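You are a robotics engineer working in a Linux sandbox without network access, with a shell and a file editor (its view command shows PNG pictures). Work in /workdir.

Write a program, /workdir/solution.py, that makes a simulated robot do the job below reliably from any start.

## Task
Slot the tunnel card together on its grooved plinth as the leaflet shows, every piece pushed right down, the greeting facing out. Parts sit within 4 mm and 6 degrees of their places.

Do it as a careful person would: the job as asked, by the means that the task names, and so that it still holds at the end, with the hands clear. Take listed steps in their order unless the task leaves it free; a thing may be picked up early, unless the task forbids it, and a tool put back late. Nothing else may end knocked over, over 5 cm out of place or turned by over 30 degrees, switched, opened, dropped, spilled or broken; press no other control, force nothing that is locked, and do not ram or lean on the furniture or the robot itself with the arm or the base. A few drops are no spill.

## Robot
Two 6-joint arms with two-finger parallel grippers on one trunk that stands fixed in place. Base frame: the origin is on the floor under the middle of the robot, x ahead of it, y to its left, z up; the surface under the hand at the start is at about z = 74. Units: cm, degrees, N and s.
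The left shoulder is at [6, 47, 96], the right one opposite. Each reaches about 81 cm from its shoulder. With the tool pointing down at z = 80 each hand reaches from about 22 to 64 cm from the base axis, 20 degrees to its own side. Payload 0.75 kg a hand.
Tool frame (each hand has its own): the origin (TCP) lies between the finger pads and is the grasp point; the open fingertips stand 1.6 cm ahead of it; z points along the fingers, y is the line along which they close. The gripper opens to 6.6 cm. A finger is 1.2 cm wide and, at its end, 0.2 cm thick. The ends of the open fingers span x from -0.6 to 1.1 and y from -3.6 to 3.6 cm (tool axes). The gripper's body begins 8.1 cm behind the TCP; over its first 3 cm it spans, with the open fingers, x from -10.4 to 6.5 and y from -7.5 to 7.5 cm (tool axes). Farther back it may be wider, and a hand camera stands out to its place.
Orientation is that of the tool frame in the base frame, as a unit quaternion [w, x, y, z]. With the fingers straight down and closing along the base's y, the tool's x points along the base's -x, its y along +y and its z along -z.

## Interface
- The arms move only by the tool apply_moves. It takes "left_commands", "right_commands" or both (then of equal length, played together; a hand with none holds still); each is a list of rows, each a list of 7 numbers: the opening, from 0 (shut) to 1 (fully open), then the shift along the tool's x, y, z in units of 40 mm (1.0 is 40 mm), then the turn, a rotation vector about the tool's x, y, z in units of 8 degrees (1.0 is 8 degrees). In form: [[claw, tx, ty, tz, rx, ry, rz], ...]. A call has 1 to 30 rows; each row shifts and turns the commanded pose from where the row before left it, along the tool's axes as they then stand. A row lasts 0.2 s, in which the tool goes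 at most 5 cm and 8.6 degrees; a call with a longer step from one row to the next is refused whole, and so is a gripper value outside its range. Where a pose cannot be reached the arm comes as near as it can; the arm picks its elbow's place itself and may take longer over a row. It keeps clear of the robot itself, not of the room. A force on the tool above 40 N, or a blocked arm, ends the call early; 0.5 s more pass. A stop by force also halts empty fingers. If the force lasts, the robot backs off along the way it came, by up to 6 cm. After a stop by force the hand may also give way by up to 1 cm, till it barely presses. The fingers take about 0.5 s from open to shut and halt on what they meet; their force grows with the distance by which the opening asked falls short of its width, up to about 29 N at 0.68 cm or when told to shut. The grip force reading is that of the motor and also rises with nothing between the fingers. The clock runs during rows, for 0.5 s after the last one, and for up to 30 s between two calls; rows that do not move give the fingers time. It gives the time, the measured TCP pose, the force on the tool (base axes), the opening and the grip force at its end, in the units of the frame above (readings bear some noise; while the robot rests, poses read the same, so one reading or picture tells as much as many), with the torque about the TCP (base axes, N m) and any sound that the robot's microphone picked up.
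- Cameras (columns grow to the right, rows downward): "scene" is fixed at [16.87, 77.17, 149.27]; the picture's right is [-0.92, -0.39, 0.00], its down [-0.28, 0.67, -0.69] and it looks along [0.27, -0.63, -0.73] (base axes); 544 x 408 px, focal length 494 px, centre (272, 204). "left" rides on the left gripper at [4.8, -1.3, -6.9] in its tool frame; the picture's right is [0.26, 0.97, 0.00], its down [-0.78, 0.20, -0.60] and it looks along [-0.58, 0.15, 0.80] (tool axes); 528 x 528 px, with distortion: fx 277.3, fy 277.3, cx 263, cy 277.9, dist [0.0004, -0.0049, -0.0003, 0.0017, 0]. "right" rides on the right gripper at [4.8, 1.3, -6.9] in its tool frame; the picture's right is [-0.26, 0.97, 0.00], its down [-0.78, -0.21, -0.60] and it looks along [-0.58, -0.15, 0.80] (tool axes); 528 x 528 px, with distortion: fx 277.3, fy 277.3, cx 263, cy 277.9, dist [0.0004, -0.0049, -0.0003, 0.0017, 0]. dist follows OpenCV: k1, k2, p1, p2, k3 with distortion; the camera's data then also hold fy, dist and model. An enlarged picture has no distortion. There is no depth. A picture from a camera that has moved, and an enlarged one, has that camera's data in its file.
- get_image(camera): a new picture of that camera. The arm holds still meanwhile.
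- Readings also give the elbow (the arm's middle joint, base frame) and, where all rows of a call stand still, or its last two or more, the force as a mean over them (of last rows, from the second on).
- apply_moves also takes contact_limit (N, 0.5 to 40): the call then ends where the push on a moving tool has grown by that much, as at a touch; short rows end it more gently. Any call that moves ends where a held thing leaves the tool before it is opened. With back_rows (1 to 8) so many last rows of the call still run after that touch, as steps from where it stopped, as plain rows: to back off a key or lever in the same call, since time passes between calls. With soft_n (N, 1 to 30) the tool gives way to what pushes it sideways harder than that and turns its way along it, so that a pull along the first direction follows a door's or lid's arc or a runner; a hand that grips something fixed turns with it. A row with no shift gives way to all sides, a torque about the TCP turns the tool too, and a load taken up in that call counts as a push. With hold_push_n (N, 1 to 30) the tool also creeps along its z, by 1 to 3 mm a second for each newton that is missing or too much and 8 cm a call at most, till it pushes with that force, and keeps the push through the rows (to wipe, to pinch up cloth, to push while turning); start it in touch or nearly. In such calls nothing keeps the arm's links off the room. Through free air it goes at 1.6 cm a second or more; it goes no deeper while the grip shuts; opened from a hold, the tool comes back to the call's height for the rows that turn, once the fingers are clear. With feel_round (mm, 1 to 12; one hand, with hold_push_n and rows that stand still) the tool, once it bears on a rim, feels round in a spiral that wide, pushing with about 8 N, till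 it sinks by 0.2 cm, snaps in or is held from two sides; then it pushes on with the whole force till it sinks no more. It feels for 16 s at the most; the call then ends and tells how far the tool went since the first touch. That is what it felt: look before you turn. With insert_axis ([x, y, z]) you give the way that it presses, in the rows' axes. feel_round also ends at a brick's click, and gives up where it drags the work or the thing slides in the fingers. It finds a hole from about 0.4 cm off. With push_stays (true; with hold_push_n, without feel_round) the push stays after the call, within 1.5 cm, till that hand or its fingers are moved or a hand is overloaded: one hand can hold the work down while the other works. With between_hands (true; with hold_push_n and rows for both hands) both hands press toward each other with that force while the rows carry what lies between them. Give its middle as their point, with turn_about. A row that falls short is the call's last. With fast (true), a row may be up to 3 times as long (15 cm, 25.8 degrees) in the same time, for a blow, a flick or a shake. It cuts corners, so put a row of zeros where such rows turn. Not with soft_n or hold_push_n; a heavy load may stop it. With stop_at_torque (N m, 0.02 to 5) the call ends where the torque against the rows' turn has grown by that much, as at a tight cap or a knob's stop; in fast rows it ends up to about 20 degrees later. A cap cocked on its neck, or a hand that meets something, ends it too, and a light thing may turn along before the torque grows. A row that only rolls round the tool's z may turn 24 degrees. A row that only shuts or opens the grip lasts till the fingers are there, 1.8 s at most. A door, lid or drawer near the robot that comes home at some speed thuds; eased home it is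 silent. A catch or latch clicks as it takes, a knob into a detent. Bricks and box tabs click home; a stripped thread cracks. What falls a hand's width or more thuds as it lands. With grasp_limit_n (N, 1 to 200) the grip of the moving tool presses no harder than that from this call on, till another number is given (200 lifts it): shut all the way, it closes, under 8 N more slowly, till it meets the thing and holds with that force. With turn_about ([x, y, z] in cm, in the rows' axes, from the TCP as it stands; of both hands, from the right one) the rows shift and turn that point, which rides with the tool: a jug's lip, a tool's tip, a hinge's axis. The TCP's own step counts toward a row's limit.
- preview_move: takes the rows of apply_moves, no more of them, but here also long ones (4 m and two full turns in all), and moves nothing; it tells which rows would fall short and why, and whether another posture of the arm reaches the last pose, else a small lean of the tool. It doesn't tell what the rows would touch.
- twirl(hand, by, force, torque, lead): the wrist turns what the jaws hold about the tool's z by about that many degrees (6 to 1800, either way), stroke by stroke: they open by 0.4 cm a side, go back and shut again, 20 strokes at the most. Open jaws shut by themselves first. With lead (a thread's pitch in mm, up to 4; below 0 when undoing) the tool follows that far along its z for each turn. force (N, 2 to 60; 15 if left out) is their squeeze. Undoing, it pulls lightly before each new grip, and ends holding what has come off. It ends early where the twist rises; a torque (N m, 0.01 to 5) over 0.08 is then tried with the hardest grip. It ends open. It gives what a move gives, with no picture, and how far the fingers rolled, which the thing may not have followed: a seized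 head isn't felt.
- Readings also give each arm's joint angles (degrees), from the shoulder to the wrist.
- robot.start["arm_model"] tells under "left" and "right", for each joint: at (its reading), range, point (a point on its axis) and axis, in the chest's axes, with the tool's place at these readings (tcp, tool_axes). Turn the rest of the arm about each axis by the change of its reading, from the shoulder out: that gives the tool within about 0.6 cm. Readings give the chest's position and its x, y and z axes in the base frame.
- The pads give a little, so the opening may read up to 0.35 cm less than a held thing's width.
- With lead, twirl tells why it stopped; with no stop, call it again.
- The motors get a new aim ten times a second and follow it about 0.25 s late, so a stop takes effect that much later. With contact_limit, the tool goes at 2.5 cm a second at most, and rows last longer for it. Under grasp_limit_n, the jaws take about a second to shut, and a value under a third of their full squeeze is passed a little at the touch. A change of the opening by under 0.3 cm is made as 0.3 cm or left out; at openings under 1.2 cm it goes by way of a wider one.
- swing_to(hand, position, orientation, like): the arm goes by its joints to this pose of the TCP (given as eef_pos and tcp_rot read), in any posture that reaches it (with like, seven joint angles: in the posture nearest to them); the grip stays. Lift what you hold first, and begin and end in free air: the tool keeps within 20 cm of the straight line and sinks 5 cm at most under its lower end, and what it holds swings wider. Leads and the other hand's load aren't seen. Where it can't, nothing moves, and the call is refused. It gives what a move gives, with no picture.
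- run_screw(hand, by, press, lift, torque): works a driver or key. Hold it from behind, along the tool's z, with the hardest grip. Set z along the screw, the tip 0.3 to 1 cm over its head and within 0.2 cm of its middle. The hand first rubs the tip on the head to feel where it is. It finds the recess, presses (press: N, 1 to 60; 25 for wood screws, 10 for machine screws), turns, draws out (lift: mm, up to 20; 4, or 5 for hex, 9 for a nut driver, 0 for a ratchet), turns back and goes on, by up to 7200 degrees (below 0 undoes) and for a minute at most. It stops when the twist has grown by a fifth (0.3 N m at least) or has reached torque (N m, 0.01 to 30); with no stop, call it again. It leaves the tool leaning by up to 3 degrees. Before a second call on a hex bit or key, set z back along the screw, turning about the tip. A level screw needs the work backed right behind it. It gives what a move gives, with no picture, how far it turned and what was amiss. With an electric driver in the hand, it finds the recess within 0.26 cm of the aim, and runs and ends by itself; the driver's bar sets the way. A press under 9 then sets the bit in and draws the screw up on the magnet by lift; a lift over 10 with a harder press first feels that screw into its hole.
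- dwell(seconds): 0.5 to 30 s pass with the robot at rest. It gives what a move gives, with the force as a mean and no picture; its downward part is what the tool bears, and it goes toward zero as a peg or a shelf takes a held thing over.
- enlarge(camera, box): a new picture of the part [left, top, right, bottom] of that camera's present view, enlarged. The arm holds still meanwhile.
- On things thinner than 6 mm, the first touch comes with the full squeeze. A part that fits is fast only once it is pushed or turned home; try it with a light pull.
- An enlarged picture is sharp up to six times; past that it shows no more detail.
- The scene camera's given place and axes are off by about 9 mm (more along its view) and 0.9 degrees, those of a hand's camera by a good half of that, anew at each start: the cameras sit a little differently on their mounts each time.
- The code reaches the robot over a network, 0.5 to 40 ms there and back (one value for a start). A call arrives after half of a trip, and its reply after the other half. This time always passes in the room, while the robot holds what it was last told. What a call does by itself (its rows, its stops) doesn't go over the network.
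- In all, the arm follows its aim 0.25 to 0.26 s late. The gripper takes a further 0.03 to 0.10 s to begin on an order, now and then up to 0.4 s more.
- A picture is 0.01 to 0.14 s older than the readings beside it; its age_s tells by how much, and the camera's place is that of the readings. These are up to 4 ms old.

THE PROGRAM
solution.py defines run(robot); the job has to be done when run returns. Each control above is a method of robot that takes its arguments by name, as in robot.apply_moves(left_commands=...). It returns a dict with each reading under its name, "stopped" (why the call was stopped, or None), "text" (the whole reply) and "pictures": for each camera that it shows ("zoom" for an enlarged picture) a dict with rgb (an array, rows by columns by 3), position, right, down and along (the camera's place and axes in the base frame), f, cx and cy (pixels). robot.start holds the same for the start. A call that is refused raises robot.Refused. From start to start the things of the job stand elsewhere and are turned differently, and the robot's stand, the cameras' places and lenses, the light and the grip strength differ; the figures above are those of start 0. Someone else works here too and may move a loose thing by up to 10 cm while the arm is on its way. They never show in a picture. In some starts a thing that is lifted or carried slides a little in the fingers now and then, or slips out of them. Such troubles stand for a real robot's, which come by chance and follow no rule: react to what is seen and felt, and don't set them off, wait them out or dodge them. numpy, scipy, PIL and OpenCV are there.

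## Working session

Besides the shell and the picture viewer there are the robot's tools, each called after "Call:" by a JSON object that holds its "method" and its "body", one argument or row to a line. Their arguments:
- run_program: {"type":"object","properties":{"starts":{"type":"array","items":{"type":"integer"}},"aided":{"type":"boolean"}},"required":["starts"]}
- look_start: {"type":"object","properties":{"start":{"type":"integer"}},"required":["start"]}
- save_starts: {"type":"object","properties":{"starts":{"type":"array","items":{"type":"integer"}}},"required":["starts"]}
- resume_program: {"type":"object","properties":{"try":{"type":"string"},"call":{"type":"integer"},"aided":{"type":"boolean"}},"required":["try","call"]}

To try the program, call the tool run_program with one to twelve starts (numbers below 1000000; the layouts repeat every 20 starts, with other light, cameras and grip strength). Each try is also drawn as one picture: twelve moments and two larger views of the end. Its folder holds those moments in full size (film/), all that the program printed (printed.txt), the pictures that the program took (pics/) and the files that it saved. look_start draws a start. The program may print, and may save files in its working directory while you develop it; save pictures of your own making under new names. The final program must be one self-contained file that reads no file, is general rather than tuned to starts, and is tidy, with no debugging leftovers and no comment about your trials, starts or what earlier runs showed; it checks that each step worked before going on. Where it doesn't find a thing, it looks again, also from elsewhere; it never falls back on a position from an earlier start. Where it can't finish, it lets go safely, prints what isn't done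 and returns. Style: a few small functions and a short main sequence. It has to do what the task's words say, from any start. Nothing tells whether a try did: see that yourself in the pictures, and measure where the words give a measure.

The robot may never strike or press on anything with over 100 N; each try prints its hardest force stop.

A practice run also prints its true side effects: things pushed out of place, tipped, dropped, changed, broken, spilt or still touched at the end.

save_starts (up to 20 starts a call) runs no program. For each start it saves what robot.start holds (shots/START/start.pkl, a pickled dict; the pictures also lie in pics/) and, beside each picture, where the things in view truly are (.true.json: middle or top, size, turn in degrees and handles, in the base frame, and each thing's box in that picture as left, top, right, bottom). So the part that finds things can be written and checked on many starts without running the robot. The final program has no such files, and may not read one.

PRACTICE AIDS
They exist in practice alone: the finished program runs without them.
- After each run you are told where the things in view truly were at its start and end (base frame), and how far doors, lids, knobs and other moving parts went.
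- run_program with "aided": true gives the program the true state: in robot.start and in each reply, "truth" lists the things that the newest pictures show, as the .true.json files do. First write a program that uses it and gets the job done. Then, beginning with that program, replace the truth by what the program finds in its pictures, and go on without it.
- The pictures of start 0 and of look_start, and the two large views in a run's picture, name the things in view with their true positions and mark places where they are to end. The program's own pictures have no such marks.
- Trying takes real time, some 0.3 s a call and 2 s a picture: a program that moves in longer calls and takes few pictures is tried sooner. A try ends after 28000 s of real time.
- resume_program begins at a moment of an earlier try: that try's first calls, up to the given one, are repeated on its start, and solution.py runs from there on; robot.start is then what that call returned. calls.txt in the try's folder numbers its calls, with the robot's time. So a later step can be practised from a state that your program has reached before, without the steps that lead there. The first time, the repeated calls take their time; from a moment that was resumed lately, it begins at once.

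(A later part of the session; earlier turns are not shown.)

Call:
{"method": "run_program", "body": {
  "starts": [115,116,117,118,119,120,121,122,123,126,128,132],
  "aided": true
}}

```text
start 115: the program ran to its end; ended at 1249 s after 635 calls; force stops 0; side effects: none; picture: runs/084_start115/film.png
truly, at the start (base frame, cm): grooved plinth middle [38.4, 13.3, 76.3], turned 160.0 degrees; yellow back panel middle [53.0, 45.3, 80.7], turned -90.0 degrees; purple frame middle [43.2, -18.3, 80.7], turned -90.0 degrees; green frame middle [33.7, 45.3, 80.7], turned -90.0 degrees; pink frame middle [52.7, -18.3, 80.7], turned -90.0 degrees; white frame middle [43.2, 45.3, 80.7], turned -90.0 degrees; slotted strip middle [48.0, 30.3, 76.8], turned -90.0 degrees; slotted strip middle [38.5, 30.3, 76.8], turned -90.0 degrees; orange card butterfly middle [34.0, -15.5, 78.1], turned -90.0 degrees; blue card butterfly middle [34.0, -3.5, 78.1], turned -90.0 degrees; greeting plaque middle [46.0, -3.3, 76.9], turned -90.0 degrees; grey project board middle [43.0, 13.5, 75.1], turned -90.0 degrees
truly, at the end (base frame, cm): grooved plinth middle [36.0, 11.1, 76.3], turned -92.0 degrees; yellow back panel middle [41.7, 10.8, 81.9], turned -92.0 degrees; purple frame middle [39.7, 10.9, 81.9], turned -92.0 degrees; green frame middle [37.7, 11.0, 81.9], turned -92.0 degrees; pink frame middle [35.8, 11.0, 81.9], turned -92.0 degrees; white frame middle [33.8, 11.1, 81.9], turned -92.0 degrees; slotted strip middle [37.5, 5.8, 87.3], turned -2.0 degrees; slotted strip middle [38.0, 16.1, 87.3], turned -2.0 degrees; orange card butterfly middle [31.9, 16.6, 79.3], turned -92.0 degrees; blue card butterfly middle [31.6, 6.0, 79.3],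 turned -92.0 degrees; greeting plaque middle [29.8, 11.3, 78.1], turned -92.0 degrees; grey project board middle [43.0, 13.5, 75.1], turned -90.0 degrees

yel 0.14 pur 0.12 gre 0.11 pin 0.11 whi 0.08 lef 0.08 rig 0.16 ora 0.10 t3 blu 0.05 gre 0.02

start 116: the program ran to its end; ended at 1158 s after 592 calls; force stops 0; side effects: none; picture: runs/084_start116/film.png
truly, at the start (base frame, cm): grooved plinth middle [41.1, -0.1, 76.3], turned -80.0 degrees; yellow back panel middle [53.0, 30.3, 80.7], turned -90.0 degrees; purple frame middle [43.2, -33.3, 80.7], turned -90.0 degrees; green frame middle [33.7, 30.3, 80.7], turned -90.0 degrees; pink frame middle [52.7, -33.3, 80.7], turned -90.0 degrees; white frame middle [43.2, 30.3, 80.7], turned -90.0 degrees; slotted strip middle [48.0, 15.3, 76.8], turned -90.0 degrees; slotted strip middle [38.5, 15.3, 76.8], turned -90.0 degrees; orange card butterfly middle [34.0, -30.5, 78.1], turned -90.0 degrees; blue card butterfly middle [34.0, -18.5, 78.1], turned -90.0 degrees; greeting plaque middle [46.0, -18.3, 76.9], turned -90.0 degrees; grey project board middle [43.0, -1.5, 75.1], turned -90.0 degrees; tunnel card leaflet middle [69.6, -5.7, 87.3], turned -90.0 degrees
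truly, at the end (base frame, cm): grooved plinth middle [37.0, -0.7, 76.3], turned -93.0 degrees; yellow back panel middle [42.8, -1.0, 81.9], turned -93.0 degrees; purple frame middle [40.8, -0.8, 81.9], turned -93.0 degrees; green frame middle [38.8, -0.7, 81.9], turned -93.0 degrees; pink frame middle [36.8, -0.6, 81.9], turned -93.0 degrees; white frame middle [34.9, -0.5, 81.9], turned -93.0 degrees; slotted strip middle [39.1, 4.4, 87.3], turned -3.0 degrees; slotted strip middle [38.6, -5.9, 87.3], turned -3.0 degrees; orange card butterfly middle [33.1, 4.9, 79.3], turned -94.0 degrees; blue card butterfly middle [32.6, -5.8, 79.3], turned -93.0 degrees; greeting plaque middle [30.8, -0.4, 78.1], turned -93.0 degrees

yel 0.01 pur 0.10 gre 0.09 pin 0.09 whi 0.13 lef 0.07 rig 0.08 ora 0.09 blu 0.08 gre 0.03

start 117: the program ran to its end; ended at 1258 s after 621 calls; force stops 0; side effects: none; picture: runs/084_start117/film.png
truly, at the start (base frame, cm): grooved plinth middle [43.9, 3.4, 76.3], turned 43.0 degrees; yellow back panel middle [52.5, 35.3, 80.7], turned -92.0 degrees; purple frame middle [40.3, -27.9, 80.7], turned -92.0 degrees; green frame middle [33.2, 36.0, 80.7], turned -92.0 degrees; pink frame middle [49.8, -28.2, 80.7], turned -92.0 degrees; white frame middle [42.7, 35.7, 80.7], turned -92.0 degrees; slotted strip middle [46.9, 20.5, 76.8], turned -92.0 degrees; slotted strip middle [37.4, 20.8, 76.8], turned -92.0 degrees; orange card butterfly middle [31.2, -24.7, 78.1], turned -92.0 degrees; blue card butterfly middle [31.7, -12.7, 78.1], turned -92.0 degrees; greeting plaque middle [43.7, -13.0, 76.9], turned -92.0 degrees; grey project board middle [41.3, 3.9, 75.1], turned -92.0 degrees
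truly, at the end (base frame, cm): grooved plinth middle [35.2, 1.2, 76.3], turned -89.0 degrees; yellow back panel middle [41.0, 1.2, 81.9], turned -89.0 degrees; purple frame middle [39.0, 1.2, 81.9], turned -90.0 degrees; green frame middle [37.0, 1.1, 81.9], turned -89.0 degrees; pink frame middle [35.0, 1.1, 81.9], turned -89.0 degrees; white frame middle [33.0, 1.1, 81.9], turned -90.0 degrees; slotted strip middle [37.1, -4.0, 87.3], turned 1.0 degrees; slotted strip middle [37.0, 6.3, 87.3], turned 1.0 degrees; orange card butterfly middle [31.0, 6.4, 79.3], turned -90.0 degrees; blue card butterfly middle [31.1, -4.1, 79.3], turned -89.0 degrees; greeting plaque middle [29.0, 1.2, 78.1], turned -89.0 degrees

yel 0.10 pur 0.07 gre 0.13 pin 0.10 whi 0.06 lef 0.11 rig 0.09 ora 0.10 blu 0.07 gre 0.11

start 118: the program ran to its end; ended at 1236 s after 634 calls; force stops 0; side effects: none; picture: runs/084_start118/film.png
truly, at the start (base frame, cm): grooved plinth middle [40.7, 8.7, 76.3], turned 77.0 degrees; yellow back panel middle [55.7, 41.4, 80.7], turned -89.0 degrees; purple frame middle [46.8, -22.3, 80.7], turned -89.0 degrees; green frame middle [36.4, 41.2, 80.7], turned -89.0 degrees; pink frame middle [56.3, -22.1, 80.7], turned -89.0 degrees; white frame middle [45.9, 41.3, 80.7], turned -89.0 degrees; slotted strip middle [50.9, 26.4, 76.8], turned -89.0 degrees; slotted strip middle [41.4, 26.2, 76.8], turned -89.0 degrees; orange card butterfly middle [37.6, -19.6, 78.1], turned -89.0 degrees; blue card butterfly middle [37.4, -7.6, 78.1], turned -89.0 degrees; greeting plaque middle [49.4, -7.2, 76.9], turned -89.0 degrees; grey project board middle [46.1, 9.5, 75.1], turned -89.0 degrees
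truly, at the end (base frame, cm): grooved plinth middle [37.2, 6.3, 76.3], turned -87.0 degrees; yellow back panel middle [43.0, 6.7, 81.9], turned -86.0 degrees; purple frame middle [41.0, 6.6, 81.9], turned -87.0 degrees; green frame middle [39.0, 6.4, 81.9], turned -87.0 degrees; pink frame middle [37.0, 6.3, 81.9], turned -87.0 degrees; white frame middle [35.0, 6.2, 81.9], turned -87.0 degrees; slotted strip middle [38.7, 11.6, 87.3], turned 4.0 degrees; slotted strip middle [39.4, 1.3, 87.3], turned -176.0 degrees; orange card butterfly middle [32.7, 11.4, 79.3], turned -87.0 degrees; blue card butterfly middle [33.3, 0.8, 79.3], turned -86.0 degrees; greeting plaque middle [31.0, 5.9, 78.1], turned -87.0 degrees

yel 0.10 pur 0.10 gre 0.01 pin 0.01 whi 0.02 lef 0.08 rig 0.14 ora 0.04 blu 0.02 gre 0.08

start 119: the program ran to its end; ended at 1429 s after 691 calls; force stops 0; side effects: none; picture: runs/084_start119/film.png
truly, at the start (base frame, cm): grooved plinth middle [38.7, 13.5, 76.3], turned 30.0 degrees; yellow back panel middle [52.3, 45.4, 80.7], turned -91.0 degrees; purple frame middle [41.8, -18.0, 80.7], turned -91.0 degrees; green frame middle [33.0, 45.7, 80.7], turned -91.0 degrees; pink frame middle [51.2, -18.1, 80.7], turned -91.0 degrees; white frame middle [42.5, 45.6, 80.7], turned -91.0 degrees; slotted strip middle [47.1, 30.5, 76.8], turned -91.0 degrees; slotted strip middle [37.6, 30.6, 76.8], turned -91.0 degrees; orange card butterfly middle [32.6, -15.1, 78.1], turned -91.0 degrees; blue card butterfly middle [32.7, -3.1, 78.1], turned -91.0 degrees; greeting plaque middle [44.7, -3.1, 76.9], turned -91.0 degrees; grey project board middle [41.9, 13.8, 75.1], turned -91.0 degrees; tunnel card leaflet middle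 [71.3, 13.1, 87.3], turned -81.0 degrees
truly, at the end (base frame, cm): grooved plinth middle [36.4, 12.0, 76.3], turned -93.0 degrees; yellow back panel middle [42.2, 11.8, 81.9], turned -92.0 degrees; purple frame middle [40.2, 11.9, 81.9], turned -92.0 degrees; green frame middle [38.2, 12.0, 81.9], turned -92.0 degrees; pink frame middle [36.2, 12.1, 81.9], turned -92.0 degrees; white frame middle [34.2, 12.2, 81.9], turned -92.0 degrees; slotted strip middle [38.0, 6.8, 87.3], turned -2.0 degrees; slotted strip middle [38.4, 17.2, 87.3], turned -2.0 degrees; orange card butterfly middle [32.3, 17.5, 79.3], turned -93.0 degrees; blue card butterfly middle [32.0, 6.9, 79.3], turned -92.0 degrees; greeting plaque middle [30.2, 12.3, 78.1], turned -92.0 degrees; grey project board middle [41.8, 13.7, 75.1], turned -91.0 degrees
the left strip is not right down in its place.
yel 0.10 pur 0.10 gre 0.09 pin 0.09 whi 0.08 lef 0.17 rig 0.08 ora 0.18 t3 blu 0.08 gre 0.03

start 120: the program ran to its end; ended at 1278 s after 620 calls; force stops 0; side effects: none; picture: runs/084_start120/film.png
truly, at the start (base frame, cm): grooved plinth middle [43.7, 11.2, 76.3], turned 87.0 degrees; yellow back panel middle [50.7, 45.0, 80.7], turned -90.0 degrees; purple frame middle [41.3, -18.6, 80.7], turned -90.0 degrees; green frame middle [31.4, 44.9, 80.7], turned -90.0 degrees; pink frame middle [50.8, -18.6, 80.7], turned -90.0 degrees; white frame middle [40.9, 45.0, 80.7], turned -90.0 degrees; slotted strip middle [45.8, 30.0, 76.8], turned -90.0 degrees; slotted strip middle [36.3, 30.0, 76.8], turned -90.0 degrees; orange card butterfly middle [32.0, -15.9, 78.1], turned -90.0 degrees; blue card butterfly middle [32.0, -3.9, 78.1], turned -90.0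 degrees; greeting plaque middle [44.0, -3.6, 76.9], turned -90.0 degrees; grey project board middle [40.9, 13.2, 75.1], turned -90.0 degrees; tunnel card leaflet middle [70.1, 5.7, 87.3], turned -94.0 degrees
truly, at the end (base frame, cm): grooved plinth middle [33.1, 9.9, 76.3], turned -94.0 degrees; yellow back panel middle [38.9, 9.6, 81.9], turned -94.0 degrees; purple frame middle [36.9, 9.7, 81.9], turned -94.0 degrees; green frame middle [34.9, 9.9, 81.9], turned -94.0 degrees; pink frame middle [32.9, 10.0, 81.9], turned -94.0 degrees; white frame middle [30.9, 10.1, 81.9], turned -94.0 degrees; slotted strip middle [35.2, 15.0, 87.3], turned -4.0 degrees; slotted strip middle [34.5, 4.7, 87.3], turned -4.0 degrees; orange card butterfly middle [29.1, 15.5, 79.3], turned -94.0 degrees; blue card butterfly middle [28.5, 5.0, 79.3], turned -94.0 degrees; greeting plaque middle [26.9, 10.4, 78.1], turned -94.0 degrees; grey project board middle [40.7, 13.2, 75.1], turned -90.0 degrees

yel 0.11 pur 0.07 gre 0.13 pin 0.09 whi 0.05 lef 0.11 rig 0.06 ora 0.18 t3 blu 0.10 gre 0.07

start 121: the program ran to its end; ended at 1214 s after 616 calls; force stops 0; side effects: none; picture: runs/084_start121/film.png
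truly, at the start (base frame, cm): grooved plinth middle [37.3, 6.7, 76.3], turned 90.0 degrees; yellow back panel middle [50.9, 40.5, 80.7], turned -91.0 degrees; purple frame middle [39.6, -22.8, 80.7], turned -91.0 degrees; green frame middle [31.6, 41.0, 80.7], turned -91.0 degrees; pink frame middle [49.1, -23.1, 80.7], turned -91.0 degrees; white frame middle [41.1, 40.8, 80.7], turned -91.0 degrees; slotted strip middle [45.5, 25.6, 76.8], turned -91.0 degrees; slotted strip middle [36.0, 25.9, 76.8], turned -91.0 degrees; orange card butterfly middle [30.4, -19.8, 78.1], turned -91.0 degrees; blue card butterfly middle [30.7, -7.8, 78.1], turned -91.0 degrees; greeting plaque middle [42.7, -7.9, 76.9], turned -91.0 degrees; grey project board middle [40.1, 9.0, 75.1], turned -91.0 degrees
truly, at the end (base frame, cm): grooved plinth middle [32.5, 6.3, 76.3], turned -95.0 degrees; yellow back panel middle [38.3, 5.8, 81.9], turned -95.0 degrees; purple frame middle [36.3, 6.0, 81.9], turned -95.0 degrees; green frame middle [34.3, 6.2, 81.9], turned -95.0 degrees; pink frame middle [32.3, 6.4, 81.9], turned -95.0 degrees; white frame middle [30.3, 6.6, 81.9], turned -95.0 degrees; slotted strip middle [33.8, 1.1, 87.3], turned -5.0 degrees; slotted strip middle [34.8, 11.4, 87.3], turned -5.0 degrees; orange card butterfly middle [28.7, 12.0, 79.3], turned -95.0 degrees; blue card butterfly middle [27.8, 1.5, 79.3], turned -95.0 degrees; greeting plaque middle [26.3, 6.9, 78.1], turned -95.0 degrees

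yel 0.02 pur 0.03 gre 0.06 pin 0.08 whi 0.11 lef 0.15 rig 0.09 ora 0.09 t3 blu 0.13 gre 0.06

start 122: the program ran to its end; ended at 1445 s after 735 calls; force stops 0; side effects: none; picture: runs/084_start122/film.png
truly, at the start (base frame, cm): grooved plinth middle [41.8, 6.6, 76.3], turned -83.0 degrees; yellow back panel middle [46.5, 40.1, 80.7], turned -90.0 degrees; purple frame middle [37.3, -23.6, 80.7], turned -90.0 degrees; green frame middle [27.2, 39.9, 80.7], turned -90.0 degrees; pink frame middle [46.8, -23.5, 80.7], turned -90.0 degrees; white frame middle [36.7, 40.0, 80.7], turned -90.0 degrees; slotted strip middle [41.6, 25.0, 76.8], turned -90.0 degrees; slotted strip middle [32.1, 24.9, 76.8], turned -90.0 degrees; orange card butterfly middle [28.0, -20.9, 78.1], turned -90.0 degrees; blue card butterfly middle [27.9, -8.9, 78.1], turned -90.0 degrees; greeting plaque middle [39.9, -8.6, 76.9], turned -90.0 degrees; grey project board middle [36.8, 8.2, 75.1], turned -90.0 degrees; tunnel card leaflet middle [64.9, -1.5, 87.3], turned -84.0 degrees
truly, at the end (base frame, cm): grooved plinth middle [34.2, 5.6, 76.3], turned -88.0 degrees; yellow back panel middle [40.0, 5.7, 81.9], turned -88.0 degrees; purple frame middle [38.0, 5.7, 81.9], turned -88.0 degrees; green frame middle [36.0, 5.6, 81.9], turned -88.0 degrees; pink frame middle [34.0, 5.5, 81.9], turned -88.0 degrees; white frame middle [32.1, 5.5, 81.9], turned -88.0 degrees; slotted strip middle [36.2, 0.4, 87.3], turned -178.0 degrees; slotted strip middle [35.8, 10.8, 87.3], turned 2.0 degrees; orange card butterfly middle [29.9, 10.8, 79.3], turned -88.0 degrees; blue card butterfly middle [30.2, 0.2, 79.3], turned -88.0 degrees; greeting plaque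 middle [28.0, 5.4, 78.1], turned -88.0 degrees
the greeting plaque does not find its groove.
yel 0.10 pur 0.03 gre 0.06 pin 0.09 whi 0.10 lef 0.02 rig 0.13 ora 0.10 blu 0.05 gre 0.02

start 123: the program ran to its end; ended at 1150 s after 579 calls; force stops 0; side effects: none; picture: runs/084_start123/film.png
truly, at the start (base frame, cm): grooved plinth middle [33.7, 16.6, 76.3], turned -5.0 degrees; yellow back panel middle [48.0, 50.3, 80.7], turned -90.0 degrees; purple frame middle [38.2, -13.3, 80.7], turned -90.0 degrees; green frame middle [28.7, 50.3, 80.7], turned -90.0 degrees; pink frame middle [47.7, -13.3, 80.7], turned -90.0 degrees; white frame middle [38.2, 50.3, 80.7], turned -90.0 degrees; slotted strip middle [43.0, 35.3, 76.8], turned -90.0 degrees; slotted strip middle [33.5, 35.3, 76.8], turned -90.0 degrees; orange card butterfly middle [29.0, -10.5, 78.1], turned -90.0 degrees; blue card butterfly middle [29.0, 1.5, 78.1], turned -90.0 degrees; greeting plaque middle [41.0, 1.7, 76.9], turned -90.0 degrees; grey project board middle [38.0, 18.5, 75.1], turned -90.0 degrees; tunnel card leaflet middle [64.0, 17.3, 87.3], turned -91.0 degrees
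truly, at the end (base frame, cm): grooved plinth middle [35.7, 15.0, 76.3], turned -90.0 degrees; yellow back panel middle [41.5, 15.0, 81.9], turned -90.0 degrees; purple frame middle [39.5, 15.0, 81.9], turned -90.0 degrees; green frame middle [37.5, 14.9, 81.9], turned -90.0 degrees; pink frame middle [35.5, 14.9, 81.9], turned -90.0 degrees; white frame middle [33.5, 14.9, 81.9], turned -90.0 degrees; slotted strip middle [37.5, 20.2, 87.3], turned 1.0 degrees; slotted strip middle [37.5, 9.8, 87.3], turned 1.0 degrees; orange card butterfly middle [31.5, 20.3, 79.3], turned -90.0 degrees; blue card butterfly middle [31.5, 9.7, 79.3], turned -90.0 degrees; greeting plaque middle [29.5, 14.9, 78.1], turned -90.0 degrees; grey project board middle [37.8, 18.6, 75.1], turned -90.0 degrees

yel 0.00 pur 0.00 gre 0.10 pin 0.10 whi 0.10 lef 0.06 rig 0.06 ora 0.00 blu 0.00 gre 0.10

start 126: the program ran to its end; ended at 1088 s after 551 calls; force stops 0; side effects: none; picture: runs/084_start126/film.png
truly, at the start (base frame, cm): grooved plinth middle [38.4, 9.2, 76.3], turned -90.0 degrees; yellow back panel middle [47.6, 40.9, 80.7], turned -90.0 degrees; purple frame middle [37.4, -22.6, 80.7], turned -90.0 degrees; green frame middle [28.4, 41.1, 80.7], turned -90.0 degrees; pink frame middle [46.8, -22.6, 80.7], turned -90.0 degrees; white frame middle [37.8, 41.0, 80.7], turned -90.0 degrees; slotted strip middle [42.5, 26.0, 76.8], turned -90.0 degrees; slotted strip middle [33.0, 26.1, 76.8], turned -90.0 degrees; orange card butterfly middle [28.2, -19.7, 78.1], turned -90.0 degrees; blue card butterfly middle [28.3, -7.7, 78.1], turned -90.0 degrees; greeting plaque middle [40.3, -7.6, 76.9], turned -90.0 degrees; grey project board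 middle [37.4, 9.2, 75.1], turned -90.0 degrees; tunnel card leaflet middle [63.8, 7.3, 87.3], turned -93.0 degrees
truly, at the end (base frame, cm): grooved plinth middle [35.3, 6.2, 76.3], turned -91.0 degrees; yellow back panel middle [41.1, 6.2, 81.9], turned -91.0 degrees; purple frame middle [39.1, 6.2, 81.9], turned -91.0 degrees; green frame middle [37.1, 6.3, 81.9], turned -91.0 degrees; pink frame middle [35.1, 6.3, 81.9], turned -91.0 degrees; white frame middle [33.1, 6.3, 81.9], turned -91.0 degrees; slotted strip middle [37.0, 1.1, 87.3], turned 179.0 degrees; slotted strip middle [37.2, 11.4, 87.3], turned -1.0 degrees; orange card butterfly middle [31.2, 11.7, 79.3], turned -91.0 degrees; blue card butterfly middle [31.0, 1.0, 79.3], turned -92.0 degrees; greeting plaque middle [29.1, 6.4, 78.1], turned -91.0 degrees; grey project board middle [37.2, 9.2, 75.1], turned -91.0 degrees

yel 0.10 pur 0.07 gre 0.13 pin 0.10 whi 0.06 lef 0.09 rig 0.07 ora 0.13 blu 0.03 gre 0.09

start 128: the program ran to its end; ended at 1216 s after 610 calls; force stops 0; side effects: none; picture: runs/084_start128/film.png
truly, at the start (base frame, cm): grooved plinth middle [40.8, 12.0, 76.3], turned -173.0 degrees; yellow back panel middle [46.8, 45.0, 80.7], turned -90.0 degrees; purple frame middle [36.9, -18.5, 80.7], turned -90.0 degrees; green frame middle [27.5, 45.1, 80.7], turned -90.0 degrees; pink frame middle [46.4, -18.6, 80.7], turned -90.0 degrees; white frame middle [37.0, 45.1, 80.7], turned -90.0 degrees; slotted strip middle [41.8, 30.0, 76.8], turned -90.0 degrees; slotted strip middle [32.3, 30.1, 76.8], turned -90.0 degrees; orange card butterfly middle [27.7, -15.7, 78.1], turned -90.0 degrees; blue card butterfly middle [27.7, -3.7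, 78.1], turned -90.0 degrees; greeting plaque middle [39.7, -3.6, 76.9], turned -90.0 degrees; grey project board middle [36.8, 13.3, 75.1], turned -90.0 degrees; tunnel card leaflet middle [64.4, 13.5, 87.3], turned -85.0 degrees
truly, at the end (base frame, cm): grooved plinth middle [31.8, 10.9, 76.3], turned -92.0 degrees; yellow back panel middle [37.6, 10.7, 81.9], turned -92.0 degrees; purple frame middle [35.6, 10.8, 81.9], turned -92.0 degrees; green frame middle [33.6, 10.8, 81.9], turned -92.0 degrees; pink frame middle [31.6, 10.9, 81.9], turned -92.0 degrees; white frame middle [29.6, 11.0, 81.9], turned -92.0 degrees; slotted strip middle [33.4, 5.7, 87.3], turned -2.0 degrees; slotted strip middle [33.8, 16.0, 87.3], turned -3.0 degrees; orange card butterfly middle [27.8, 16.3, 79.3], turned -92.0 degrees; blue card butterfly middle [27.4, 5.8, 79.3], turned -92.0 degrees; greeting plaque middle [25.6, 11.1, 78.1], turned -92.0 degrees; grey project board middle [36.7, 13.3, 75.1], turned -90.0 degrees

yel 0.00 pur 0.03 gre 0.04 pin 0.01 whi 0.02 lef 0.03 rig 0.02 ora 0.05 blu 0.05 gre 0.02

start 132: the program ran to its end; ended at 1239 s after 608 calls; force stops 0; side effects: none; picture: runs/084_start132/film.png
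truly, at the start (base frame, cm): grooved plinth middle [39.9, 9.6, 76.3], turned 27.0 degrees; yellow back panel middle [47.2, 41.1, 80.7], turned -91.0 degrees; purple frame middle [36.1, -22.3, 80.7], turned -91.0 degrees; green frame middle [27.9, 41.5, 80.7], turned -91.0 degrees; pink frame middle [45.5, -22.5, 80.7], turned -91.0 degrees; white frame middle [37.3, 41.3, 80.7], turned -91.0 degrees; slotted strip middle [41.8, 26.2, 76.8], turned -91.0 degrees; slotted strip middle [32.3, 26.4, 76.8], turned -91.0 degrees; orange card butterfly middle [26.9, -19.3, 78.1], turned -91.0 degrees; blue card butterfly middle [27.1, -7.3, 78.1], turned -91.0 degrees; greeting plaque middle [39.1, -7.4, 76.9], turned -91.0 degrees; grey project board middle [36.5, 9.5, 75.1], turned -91.0 degrees; tunnel card leaflet middle [64.4, 7.8, 87.3], turned -95.0 degrees
truly, at the end (base frame, cm): grooved plinth middle [33.4, 6.0, 76.3], turned -87.0 degrees; yellow back panel middle [39.3, 6.3, 81.9], turned -87.0 degrees; purple frame middle [37.3, 6.2, 81.9], turned -87.0 degrees; green frame middle [35.3, 6.1, 81.9], turned -87.0 degrees; pink frame middle [33.3, 6.0, 81.9], turned -87.0 degrees; white frame middle [31.3, 5.9, 81.9], turned -87.0 degrees; slotted strip middle [35.0, 11.3, 87.3], turned 3.0 degrees; slotted strip middle [35.5, 0.9, 87.3], turned 2.0 degrees; orange card butterfly middle [29.0, 11.2, 79.3], turned -87.0 degrees; blue card butterfly middle [29.5, 0.5, 79.3], turned -88.0 degrees; greeting plaque middle [27.2, 5.7, 78.1], turned -87.0 degrees; grey project board middle [36.4, 9.5, 75.1], turned -91.0 degrees

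yel 0.11 pur 0.11 gre 0.10 pin 0.10 whi 0.10 lef 0.10 rig 0.07 ora 0.15 blu 0.02 gre 0.03
```

```bash
cd /workdir && grep -n -A14 "== left strip" runs/084_start119/log.txt | cut -c1-260 | head -50; echo; grep -A32 "== greeting" runs/084_start122/log.txt | cut -c1-330 | head -48
```

```text
81:== left strip waiting l-0.6/+10c 0.45 0 0 355
82-L 0.72 [ 0.02  0.01 -0.04  0.24  0.04 -0.01]
83-L 0.95 [-0.01  0.05  0.04  0.06 -0.12  0.05]
84-settle [ 0.24 -0.21  0.04] 1 [-0.02 -0.2  -0.01]
85-settle [ 0.03 -0.22 -0.3 ] 3 [ 0.02 -0.03 -0.03]
86-closed [ 0.    0.01 -0.  ] 0.15 367
87-P 0.75 [-0.02  0.02  0.03] P 0.8 [ 0.01 -0.05  0.06] 0.68 0.69 0.69 d [-0.04  0.05 -0.    0.25 -0.01 -0.09] at [-0.04  6.98 -0.16  0.38  0.24 -0.04] 376
88-P 0.8 [ 0.01 -0.   -0.02] 0.69 0.69 0.69 d [-0.   -0.01  0.01  0.16  0.01 -0.08] at [ 0.1   2.92 -0.16  0.31  0.24 -0.12] 380
89-[-0.03  1.68  0.06][-0.06  1.18  0.03][-0.04  0.78  0.04][-0.06  0.4  -0.  ][-0.03  0.05  0.02]P 0.75 [-0.01  0.01 -0.02] 0.71 0.71 0.71 d [ 0.   -0.    0.   -0.15  0.07  0.12] at [ 0.08  0.03  0.1  -0.35  0.06  0.09] 390
90-c [ 0.07  0.05 -0.02]P 0.75 [-0.02  0.01 -0.  ] 0.51 0.51 d [ 0.05 -0.01  0.   -0.08  0.08 -0.05] INSPECT [ 0.05 -0.01  0.01  0.05 -0.01 -0.01] seated 394
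91-CHECKPOINT right 394
92-
93-== right strip waiting l+0.6/-10h 0.45 0 0 394
94-L 0.77 [ 0.05 -0.03 -0.03  0.09  0.04 -0.1 ]
95-L 0.93 [-0.01  0.04  0.03 -0.04 -0.09  0.05]
--
151:== left strip standing l-0.6/+10c 0.84 0 0 591
152-settle [ 0.25 -0.12  0.3 ] 3 [ 0.02  0.06 -0.13]
153-settle [-0.    0.03 -0.47] 2 [-0.04  0.   -0.07]
154-closed [-0.   -0.05 -0.05] 0.12 601
155-P 0.74 [-0.05 -0.03  0.06] P 0.85 [-0.   -0.    0.01] 0.65 0.66 0.65 d [-0.12  0.04  0.01  0.3   0.01 -0.23] at [-0.16  6.91 -0.05  0.14  0.01 -0.51] 608
156-P 0.73 [ 0.    0.01 -0.03] 0.68 0.68 0.68 d [-0.    0.01  0.    0.08  0.01 -0.02] at [-0.03  3.23 -0.04 -0.16 -0.16 -0.24] 612
157-[ 0.   1.6 -0. ][-0.02  1.15  0.01][0.07 1.13 0.07][0.2  1.11 0.06][-0.05  0.45 -0.15][-0.15  0.2  -0.09][-0.02  0.05 -0.06]P 0.72 [-0.03 -0.03  0.05] 0.68 0.68 0.68 d [-0.01  0.   -0.01 -0.07  0.27 -0.15] at [ 0.12  0.02  0.02 -0.21  0.1   0.12] 626
158-c [ 0.09  0.01 -0.1 ]P 0.8 [ 0.   -0.01 -0.01] 0.51 0.51 d [ 0.32  0.    0.03 -0.03  0.39 -0.84] INSPECT [ 0.32  0.08  0.06  0.32 -0.07 -0.01] standing 630
159-
160-RAISED seat < seat < persist < run < <lambda> < logged < run 630
161-Setback: the left strip is not right down in its place.
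162-board [ 41.1   13.66 -91.13] 0.56
163-CHECKPOINT left3 641
164-P 0.72 [-0.   -0.   -0.01] 0.95 0.95 d [ 0.28  0.12 -0.15 -0.34 -0.06 -0.34] INSPECT [ 0.28  0.15 -0.15  0.28  0.09 -0.14] seated 643
165-CHECKPOINT right2 644

== greeting plaque waiting r+1.0/-5h 0.76 1 0 530
L 0.77 [-0.04  0.08 -0.05  0.27 -0.05  0.06]
L 0.95 [ 0.02  0.07  0.02  0.61  0.22 -0.04]
settle [-0.05 -0.25  0.1 ] 1 [-0.05 -0.18  0.08]
settle [-0.03 -0.21 -0.29] 5 [-0.01 -0.05  0.23]
closed [-0.02 -0.13  0.08] 0.11 544
P 0.71 [ 0.   -0.07  0.05] P 0.68 [0.   0.01 0.01] 0.72 0.66 0.66 d [ 0.04  0.15  0.03 -0.25 -0.35  0.24] at [ -0.01   7.34  -0.15   2.98   0.01 -12.11] 552
P 0.73 [ 0.01  0.02 -0.03] 0.90 0.90 0.90 d [-0.   -0.02 -0.01  0.06  0.18  0.17] at [  0.11   3.39  -0.25   3.64   0.72 -11.7 ] 556
 -44,1,-16 -34,-1,-8 -22,1,-0 -16,-1,2 0,-30,16|-1,-36,16|-3,-1,4|-5,-2,5|-5,-0,3|-3,-3,3P 0.73 [ 0.03 -0.03  0.16] 0.63 0.63 0.61 d [ 0.    0.01  0.03 -0.55 -0.2   0.36] at [-0.1   1.21 -0.11 -0.27 -0.26 -0.49] 575
CATCH False
P 0.73 [ 0.   -0.   -0.02] 0.75 0.75 0.75 d [ 0.    0.   -0.01  0.17  0.09 -0.05] at [-0.33  2.52 -0.05 -0.49  0.16 -0.61] 579
 -37,-4,-26 -31,-4,-12 -13,-5,-4 -20,-5,8 -3,-38,14|-2,-39,14|-4,-7,1|-7,-5,-1|-3,-6,-1|-3,-6,-1P 0.72 [0.05 0.01 0.25] 0.73 0.78 0.74 d [ 0.03 -0.    0.01 -0.54  0.21  0.52] at [-0.13  1.15 -0.15 -0.29 -0.26 -0.29] 598
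CATCH False
P 0.72 [ 0. -0. -0.] 0.77 0.78 0.78 d [-0.02  0.08 -0.04  0.65 -0.02  0.4 ] at [ 0.02  2.16 -0.37  0.01 -0.42  0.64] 602
 -21,8,-37 -21,-5,-8 -12,-6,-5 -20,-7,-3 0,-17,10 -10,-36,13|-10,-42,13|1,-9,6|2,-9,2|-2,-10,-0|-10,13,-8P 0.5 [ 0.08 -0.02  0.34] 0.74 0.78 0.79 d [ 0.04 -0.08  0.01  0.4   0.08  2.37] at [-0.11  1.26 -0.22  0.94 -0.12  1.41] 621
CATCH False
P 0.58 [0.   0.   0.01] 0.74 0.69 0.70 d [ 0.03  0.01  0.01 -0.04 -0.26  0.8 ] at [ 0.13  2.38 -0.52  1.   -0.39  2.67] 625
 -33,-2,-35 -32,-1,-31 -20,-4,-19 -15,-3,-7 -22,-2,-0 5,-26,13|2,-34,11|6,-4,3|0,-4,-5|-1,-3,1|-2,-3,-1P 0.5 [ 0.01 -0.03  0.07] 0.63 0.64 0.66 d [-0.06  0.02  0.03 -0.16 -0.55  0.29] at [-0.08  1.18 -0.15  0.56 -0.64 -0.52] 642
CATCH False
P 0.32 [-0.    0.    0.02] 0.65 0.74 0.74 d [-0.04  0.16  0.1   0.32  1.07 -0.42] at [-0.23  2.87 -0.23  1.17  0.41 -0.94] 646

RAISED find_groove < put_in < seat < seat < persist < run < <lambda> 646
Setback: the greeting plaque does not find its groove.
board [ 36.36   8.59 -88.97] 0.79
CHECKPOINT greet2 660

== greeting plaque held r+1.0/-1h l+2.3/+124h r+1.0/-5h 0.72 1 0 660
0.79 0.79 0.79 d [ 0.05 -0.16 -0.16  0.16 -0.23  0.25] shown 666

== greeting plaque held r+1.0/-0h l+2.3/+124h r+1.0/-5h 0.72 1 0 666
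settle [0.11 0.03 0.02] 1 [0.02 0.01 0.05]
settle [-0.01 -0.04 -0.23] 5 [ 0.01  0.02 -0.02]
closed [-0.01  0.14 -0.05] 0.11 680
settle [-0.04  0.08  0.12] 1 [-0.13 -0.06  0.03]
settle [-0.2  -0.07 -0.27] 4 [ 0.04  0.02 -0.03]
closed [-0.03  0.05  0.04] 0.11 692
P 0.83 [0.09 0.01 0.  ] P 0.82 [ 0.01  0.   -0.01] 0.63 0.62 0.64 d [ 0.25  0.02 -0.01  0.09  0.31 -0.3 ] at [  0.35   6.72  -0.23   3.32   0.86 -12.03] 703
P 0.66 [-0.01 -0.   -0.01] 0.69 0.73 0.71 d [ 0.01 -0.    0.03 -0.78 -0.26  0.27] at [  0.27   2.89  -0.11   2.3    0.17 -11.32] 707
 -38,-6,-23 -33,-5,-12 -27,-6,-1 -21,-7,10 -3,-58,18|4,-64,20|7,-65,20|9,-71,21|4,-49,15|3,-71,9P 0.64 [0.06 0.05 0.44] 0.78 0.83 0.88 d [ 0.04 -0.04  0.01 -0.68  0.1   0.88] at [-0.08  0.55  0.04 -1.04 -0.1   0.91] 723
|12,-118,2CATCH True
P 0.65 [-0.01  0.03  0.  ] 1.00 1.00 d [-0.    0.04  0.01  0.54 -0.12  0.2 ] INSPECT [-0.    0.03  0.01 -0.    0.05  0.02] seated 727
CHECKPOINT left2 727
P 0.74 [-0.04  0.07  0.02] 0.90 0.94 d [-0.05  0.04  0.   -0.12  0.06  0.22] INSPECT [-0.05  0.02  0.01 -0.05  0.06 -0.  ] seated 729
CHECKPOINT right2 730
P 0.78 [-0.   -0.01 -0.03] 0.75 0.78 d [-0.06 -0.03 -0.04 -0.1  -0.14 -0.05] INSPECT [-0.06 -0.03 -0.05 -0.06 -0.04 -0.03] seated 733
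REPORT yel 0.10 pur 0.03 gre 0.06 pin 0.09 whi 0.10 lef 0.02 rig 0.13 ora 0.10 blu 0.05 gre 0.02
```

Call:
{"method": "run_program", "body": {
  "starts": [43,46,66,70],
  "aided": true
}}

```text
start 43: the program ran to its end; ended at 1191 s after 582 calls; force stops 0; side effects: none; picture: runs/085_start43/film.png
truly, at the start (base frame, cm): grooved plinth middle [33.7, 16.6, 76.3], turned -5.0 degrees; yellow back panel middle [48.0, 50.3, 80.7], turned -90.0 degrees; purple frame middle [38.2, -13.3, 80.7], turned -90.0 degrees; green frame middle [28.7, 50.3, 80.7], turned -90.0 degrees; pink frame middle [47.7, -13.3, 80.7], turned -90.0 degrees; white frame middle [38.2, 50.3, 80.7], turned -90.0 degrees; slotted strip middle [43.0, 35.3, 76.8], turned -90.0 degrees; slotted strip middle [33.5, 35.3, 76.8], turned -90.0 degrees; orange card butterfly middle [29.0, -10.5, 78.1], turned -90.0 degrees; blue card butterfly middle [29.0, 1.5, 78.1], turned -90.0 degrees; greeting plaque middle [41.0, 1.7, 76.9], turned -90.0 degrees; grey project board middle [38.0, 18.5, 75.1], turned -90.0 degrees; tunnel card leaflet middle [64.0, 17.3, 87.3], turned -91.0 degrees
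truly, at the end (base frame, cm): grooved plinth middle [34.5, 16.1, 76.3], turned -88.0 degrees; yellow back panel middle [40.3, 16.3, 81.9], turned -88.0 degrees; purple frame middle [38.3, 16.3, 81.9], turned -88.0 degrees; green frame middle [36.3, 16.2, 81.9], turned -88.0 degrees; pink frame middle [34.3, 16.1, 81.9], turned -88.0 degrees; white frame middle [32.3, 16.0, 81.9], turned -88.0 degrees; slotted strip middle [36.6, 11.0, 87.3], turned 2.0 degrees; slotted strip middle [36.1, 21.3, 87.3], turned -178.0 degrees; orange card butterfly middle [30.1, 21.3, 79.3], turned -89.0 degrees; blue card butterfly middle [30.5, 10.7, 79.3], turned -87.0 degrees; greeting plaque middle [28.3, 15.8, 78.1], turned -88.0 degrees; grey project board middle [37.9, 18.5, 75.1], turned -90.0 degrees

yel 0.00 pur 0.07 gre 0.04 pin 0.01 whi 0.02 lef 0.02 rig 0.12 ora 0.05 blu 0.05 gre 0.08

start 46: the program ran to its end; ended at 1157 s after 608 calls; force stops 0; side effects: none; picture: runs/085_start46/film.png
truly, at the start (base frame, cm): grooved plinth middle [38.4, 9.2, 76.3], turned -90.0 degrees; yellow back panel middle [47.6, 40.9, 80.7], turned -90.0 degrees; purple frame middle [37.4, -22.6, 80.7], turned -90.0 degrees; green frame middle [28.4, 41.1, 80.7], turned -90.0 degrees; pink frame middle [46.8, -22.6, 80.7], turned -90.0 degrees; white frame middle [37.8, 41.0, 80.7], turned -90.0 degrees; slotted strip middle [42.5, 26.0, 76.8], turned -90.0 degrees; slotted strip middle [33.0, 26.1, 76.8], turned -90.0 degrees; orange card butterfly middle [28.2, -19.7, 78.1], turned -90.0 degrees; blue card butterfly middle [28.3, -7.7, 78.1], turned -90.0 degrees; greeting plaque middle [40.3, -7.6, 76.9], turned -90.0 degrees; grey project board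 middle [37.4, 9.2, 75.1], turned -90.0 degrees; tunnel card leaflet middle [63.8, 7.3, 87.3], turned -93.0 degrees
truly, at the end (base frame, cm): grooved plinth middle [35.6, 6.1, 76.3], turned -87.0 degrees; yellow back panel middle [41.4, 6.5, 81.9], turned -87.0 degrees; purple frame middle [39.4, 6.4, 81.9], turned -87.0 degrees; green frame middle [37.4, 6.3, 81.9], turned -87.0 degrees; pink frame middle [35.4, 6.2, 81.9], turned -87.0 degrees; white frame middle [33.4, 6.1, 81.9], turned -87.0 degrees; slotted strip middle [37.6, 1.1, 87.3], turned -177.0 degrees; slotted strip middle [37.1, 11.4, 87.3], turned -177.0 degrees; orange card butterfly middle [31.1, 11.2, 79.3], turned -87.0 degrees; blue card butterfly middle [31.7, 0.6, 79.3], turned -87.0 degrees; greeting plaque middle [29.4, 5.8, 78.1], turned -87.0 degrees

yel 0.10 pur 0.10 gre 0.11 pin 0.11 whi 0.12 lef 0.08 rig 0.08 ora 0.04 blu 0.02 gre 0.03

start 66: the program ran to its end; ended at 1111 s after 578 calls; force stops 0; side effects: none; picture: runs/085_start66/film.png
truly, at the start (base frame, cm): grooved plinth middle [38.4, 9.2, 76.3], turned -90.0 degrees; yellow back panel middle [47.6, 41.0, 80.7], turned -90.0 degrees; purple frame middle [37.4, -22.6, 80.7], turned -90.0 degrees; green frame middle [28.3, 41.1, 80.7], turned -90.0 degrees; pink frame middle [46.9, -22.6, 80.7], turned -90.0 degrees; white frame middle [37.8, 41.0, 80.7], turned -90.0 degrees; slotted strip middle [42.5, 26.0, 76.8], turned -90.0 degrees; slotted strip middle [33.0, 26.1, 76.8], turned -90.0 degrees; orange card butterfly middle [28.2, -19.7, 78.1], turned -90.0 degrees; blue card butterfly middle [28.3, -7.7, 78.1], turned -90.0 degrees; greeting plaque middle [40.3, -7.6, 76.9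], turned -90.0 degrees; grey project board middle [37.4, 9.2, 75.1], turned -90.0 degrees; tunnel card leaflet middle [63.8, 7.4, 87.3], turned -93.0 degrees
truly, at the end (base frame, cm): grooved plinth middle [34.6, 5.7, 76.3], turned -85.0 degrees; yellow back panel middle [40.4, 6.3, 81.9], turned -85.0 degrees; purple frame middle [38.4, 6.1, 81.9], turned -85.0 degrees; green frame middle [36.4, 5.9, 81.9], turned -85.0 degrees; pink frame middle [34.5, 5.7, 81.9], turned -85.0 degrees; white frame middle [32.5, 5.5, 81.9], turned -85.0 degrees; slotted strip middle [36.0, 11.0, 87.3], turned 5.0 degrees; slotted strip middle [36.9, 0.7, 87.3], turned 5.0 degrees; orange card butterfly middle [30.0, 10.6, 79.3], turned -85.0 degrees; blue card butterfly middle [31.0, 0.0, 79.3], turned -85.0 degrees; greeting plaque middle [28.5, 5.0, 78.1], turned -85.0 degrees

yel 0.10 pur 0.07 gre 0.04 pin 0.10 whi 0.09 lef 0.06 rig 0.07 ora 0.05 blu 0.13 gre 0.18

start 70: the program ran to its end; ended at 1262 s after 644 calls; force stops 0; side effects: none; picture: runs/085_start70/film.png
truly, at the start (base frame, cm): grooved plinth middle [45.2, 19.2, 76.3], turned -10.0 degrees; yellow back panel middle [51.5, 50.9, 80.7], turned -91.0 degrees; purple frame middle [40.1, -12.4, 80.7], turned -91.0 degrees; green frame middle [32.3, 51.4, 80.7], turned -91.0 degrees; pink frame middle [49.6, -12.7, 80.7], turned -91.0 degrees; white frame middle [41.7, 51.2, 80.7], turned -91.0 degrees; slotted strip middle [46.2, 36.0, 76.8], turned -91.0 degrees; slotted strip middle [36.7, 36.3, 76.8], turned -91.0 degrees; orange card butterfly middle [31.0, -9.4, 78.1], turned -91.0 degrees; blue card butterfly middle [31.3, 2.6, 78.1], turned -91.0 degrees; greeting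 plaque middle [43.3, 2.5, 76.9], turned -91.0 degrees; grey project board middle [40.7, 19.4, 75.1], turned -91.0 degrees; tunnel card leaflet middle [71.6, 13.6, 87.3], turned -93.0 degrees
truly, at the end (base frame, cm): grooved plinth middle [33.8, 16.0, 76.3], turned -92.0 degrees; yellow back panel middle [39.6, 15.8, 81.9], turned -92.0 degrees; purple frame middle [37.6, 15.9, 81.9], turned -92.0 degrees; green frame middle [35.6, 16.0, 81.9], turned -92.0 degrees; pink frame middle [33.6, 16.1, 81.9], turned -92.0 degrees; white frame middle [31.6, 16.1, 81.9], turned -92.0 degrees; slotted strip middle [35.4, 10.8, 87.3], turned -2.0 degrees; slotted strip middle [35.8, 21.2, 87.3], turned -2.0 degrees; orange card butterfly middle [29.8, 21.5, 79.3], turned -92.0 degrees; blue card butterfly middle [29.4, 10.9, 79.3], turned -92.0 degrees; greeting plaque middle [27.6, 16.2, 78.1], turned -92.0 degrees; grey project board middle [40.5, 19.4, 75.1], turned -92.0 degrees
the left strip does not go down.
yel 0.00 pur 0.03 gre 0.06 pin 0.09 whi 0.02 lef 0.13 rig 0.02 ora 0.06 blu 0.05 gre 0.02
```

```bash
cd /workdir; for r in 059_start70 039_start66 035_start43 035_start46; do echo $r; ls runs/$r/film | tail -3 | tr '\n' ' '; grep -h -m3 "Setback" runs/$r/printed.txt runs/$r/log.txt 2>/dev/null | cut -c1-330 | head -3; grep -B6 -m1 RAISED runs/$r/log.txt | cut -c1-200; done; cat dev/slides.py | head -20
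```

```text
059_start70
09_782s.png 10_824s.png 11_836s.png Setback: the right arm was held up: stopped in row 6 (right hand): the held thing left the tool; the commanded pose is now the measured one.
Setback: the pink frame is not in its holder.
Setback: the pink frame is not in its holder.

== pink frame waiting r+5.1/+45c r+5.1/+45c 0.26 1 0 257
L 0.96 [-0.05  0.06 -0.   -0.09 -0.02  0.13]
L 0.85 [0.01 0.04 0.   3.99 0.01 0.03]
closed [-0.07  0.02  0.04] 0.12 268
P 0.83 [ 0.01  0.03 -0.01] 
RAISED play < travel < travel < bring < put_in < seat < seat 273
039_start66
09_539s.png 10_755s.png 11_830s.png Setback: the right arm was held up: stopped in row 5 (right hand): the held thing left the tool; the commanded pose is now the measured one.
Setback: the pink frame is not in its holder.
Setback: the pink frame is not in its holder.

== pink frame waiting r+5.1/+45c r+5.1/+45c 0.26 1 8 0 258
L 0.95 [ 0.02  0.04 -0.01  0.02 -0.02 -0.  ]
L 0.86 [ 0.01  0.01 -0.    3.75 -0.    0.04]
closed [-0.05 -0.03  0.01] 0.12 269
P 0.83 [ 0.06 -0.18 -0.16] 
RAISED play < travel < bring < put_in < seat < seat < persist 274
035_start43
09_693s.png 10_909s.png 11_947s.png Setback: the right arm was held up: stopped in row 5 (right hand): the held thing left the tool; the commanded pose is now the measured one.
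Setback: the pink frame is not in its holder.
Setback: the pink frame is not in its holder.

== pink frame waiting r+5.1/+45c r+5.1/+45c 0.27 1 0 305
L 0.99 [-0.05  0.03 -0.01 -0.16 -0.   -0.03]
L 0.89 [0.01 0.04 0.   4.01 0.01 0.03]
closed [-0.08 -0.08 -0.01] 0.16 318
P 0.87 [ 0.01 -0.07 -0.06] 
RAISED play < travel < bring < put_in < seat < seat < persist 323
035_start46
09_431s.png 10_543s.png 11_632s.png Setback: the right arm was held up: stopped in row 4 (right hand): the held thing left the tool; the commanded pose is now the measured one.
Setback: the purple frame is not in its holder.
Setback: the purple frame is not in its holder.

== purple frame waiting r+5.1/+45c r+5.1/+45c 0.27 1 0 140
L 0.99 [-0.01  0.07 -0.03  0.2  -0.02  0.05]
L 0.85 [ 0.01  0.02 -0.02  3.57  0.09 -0.03]
closed [-0.05 -0.04 -0.  ] 0.11 150
P 0.91 [0.03 0.02 0.04] 
RAISED play < travel < bring < put_in < seat < seat < persist 155
import sys,glob,re
for R in sorted(sum((glob.glob(f'/workdir/runs/{a}*') for a in sys.argv[1:]),[])):
    try: t=open(R+'/log.txt').read()
    except: continue
    row=[]
    for blk in t.split('\n== ')[1:]:
        m=re.search(r' d \[([^\]]*)\] at',blk); g=re.search(r' ([lr])[+-]',blk)
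        if ' waiting' in blk.split('\n')[0] and m:
            d=[float(x) for x in m[1].split()]; row.append(f"{blk[:3]}{g[1].upper()} {d[5]:+.0f}/{d[1]:+.1f}")
        elif 'left the tool' in blk: row.append(blk[:3]+' DROP')
    print(R[14:],' '.join(row))
```

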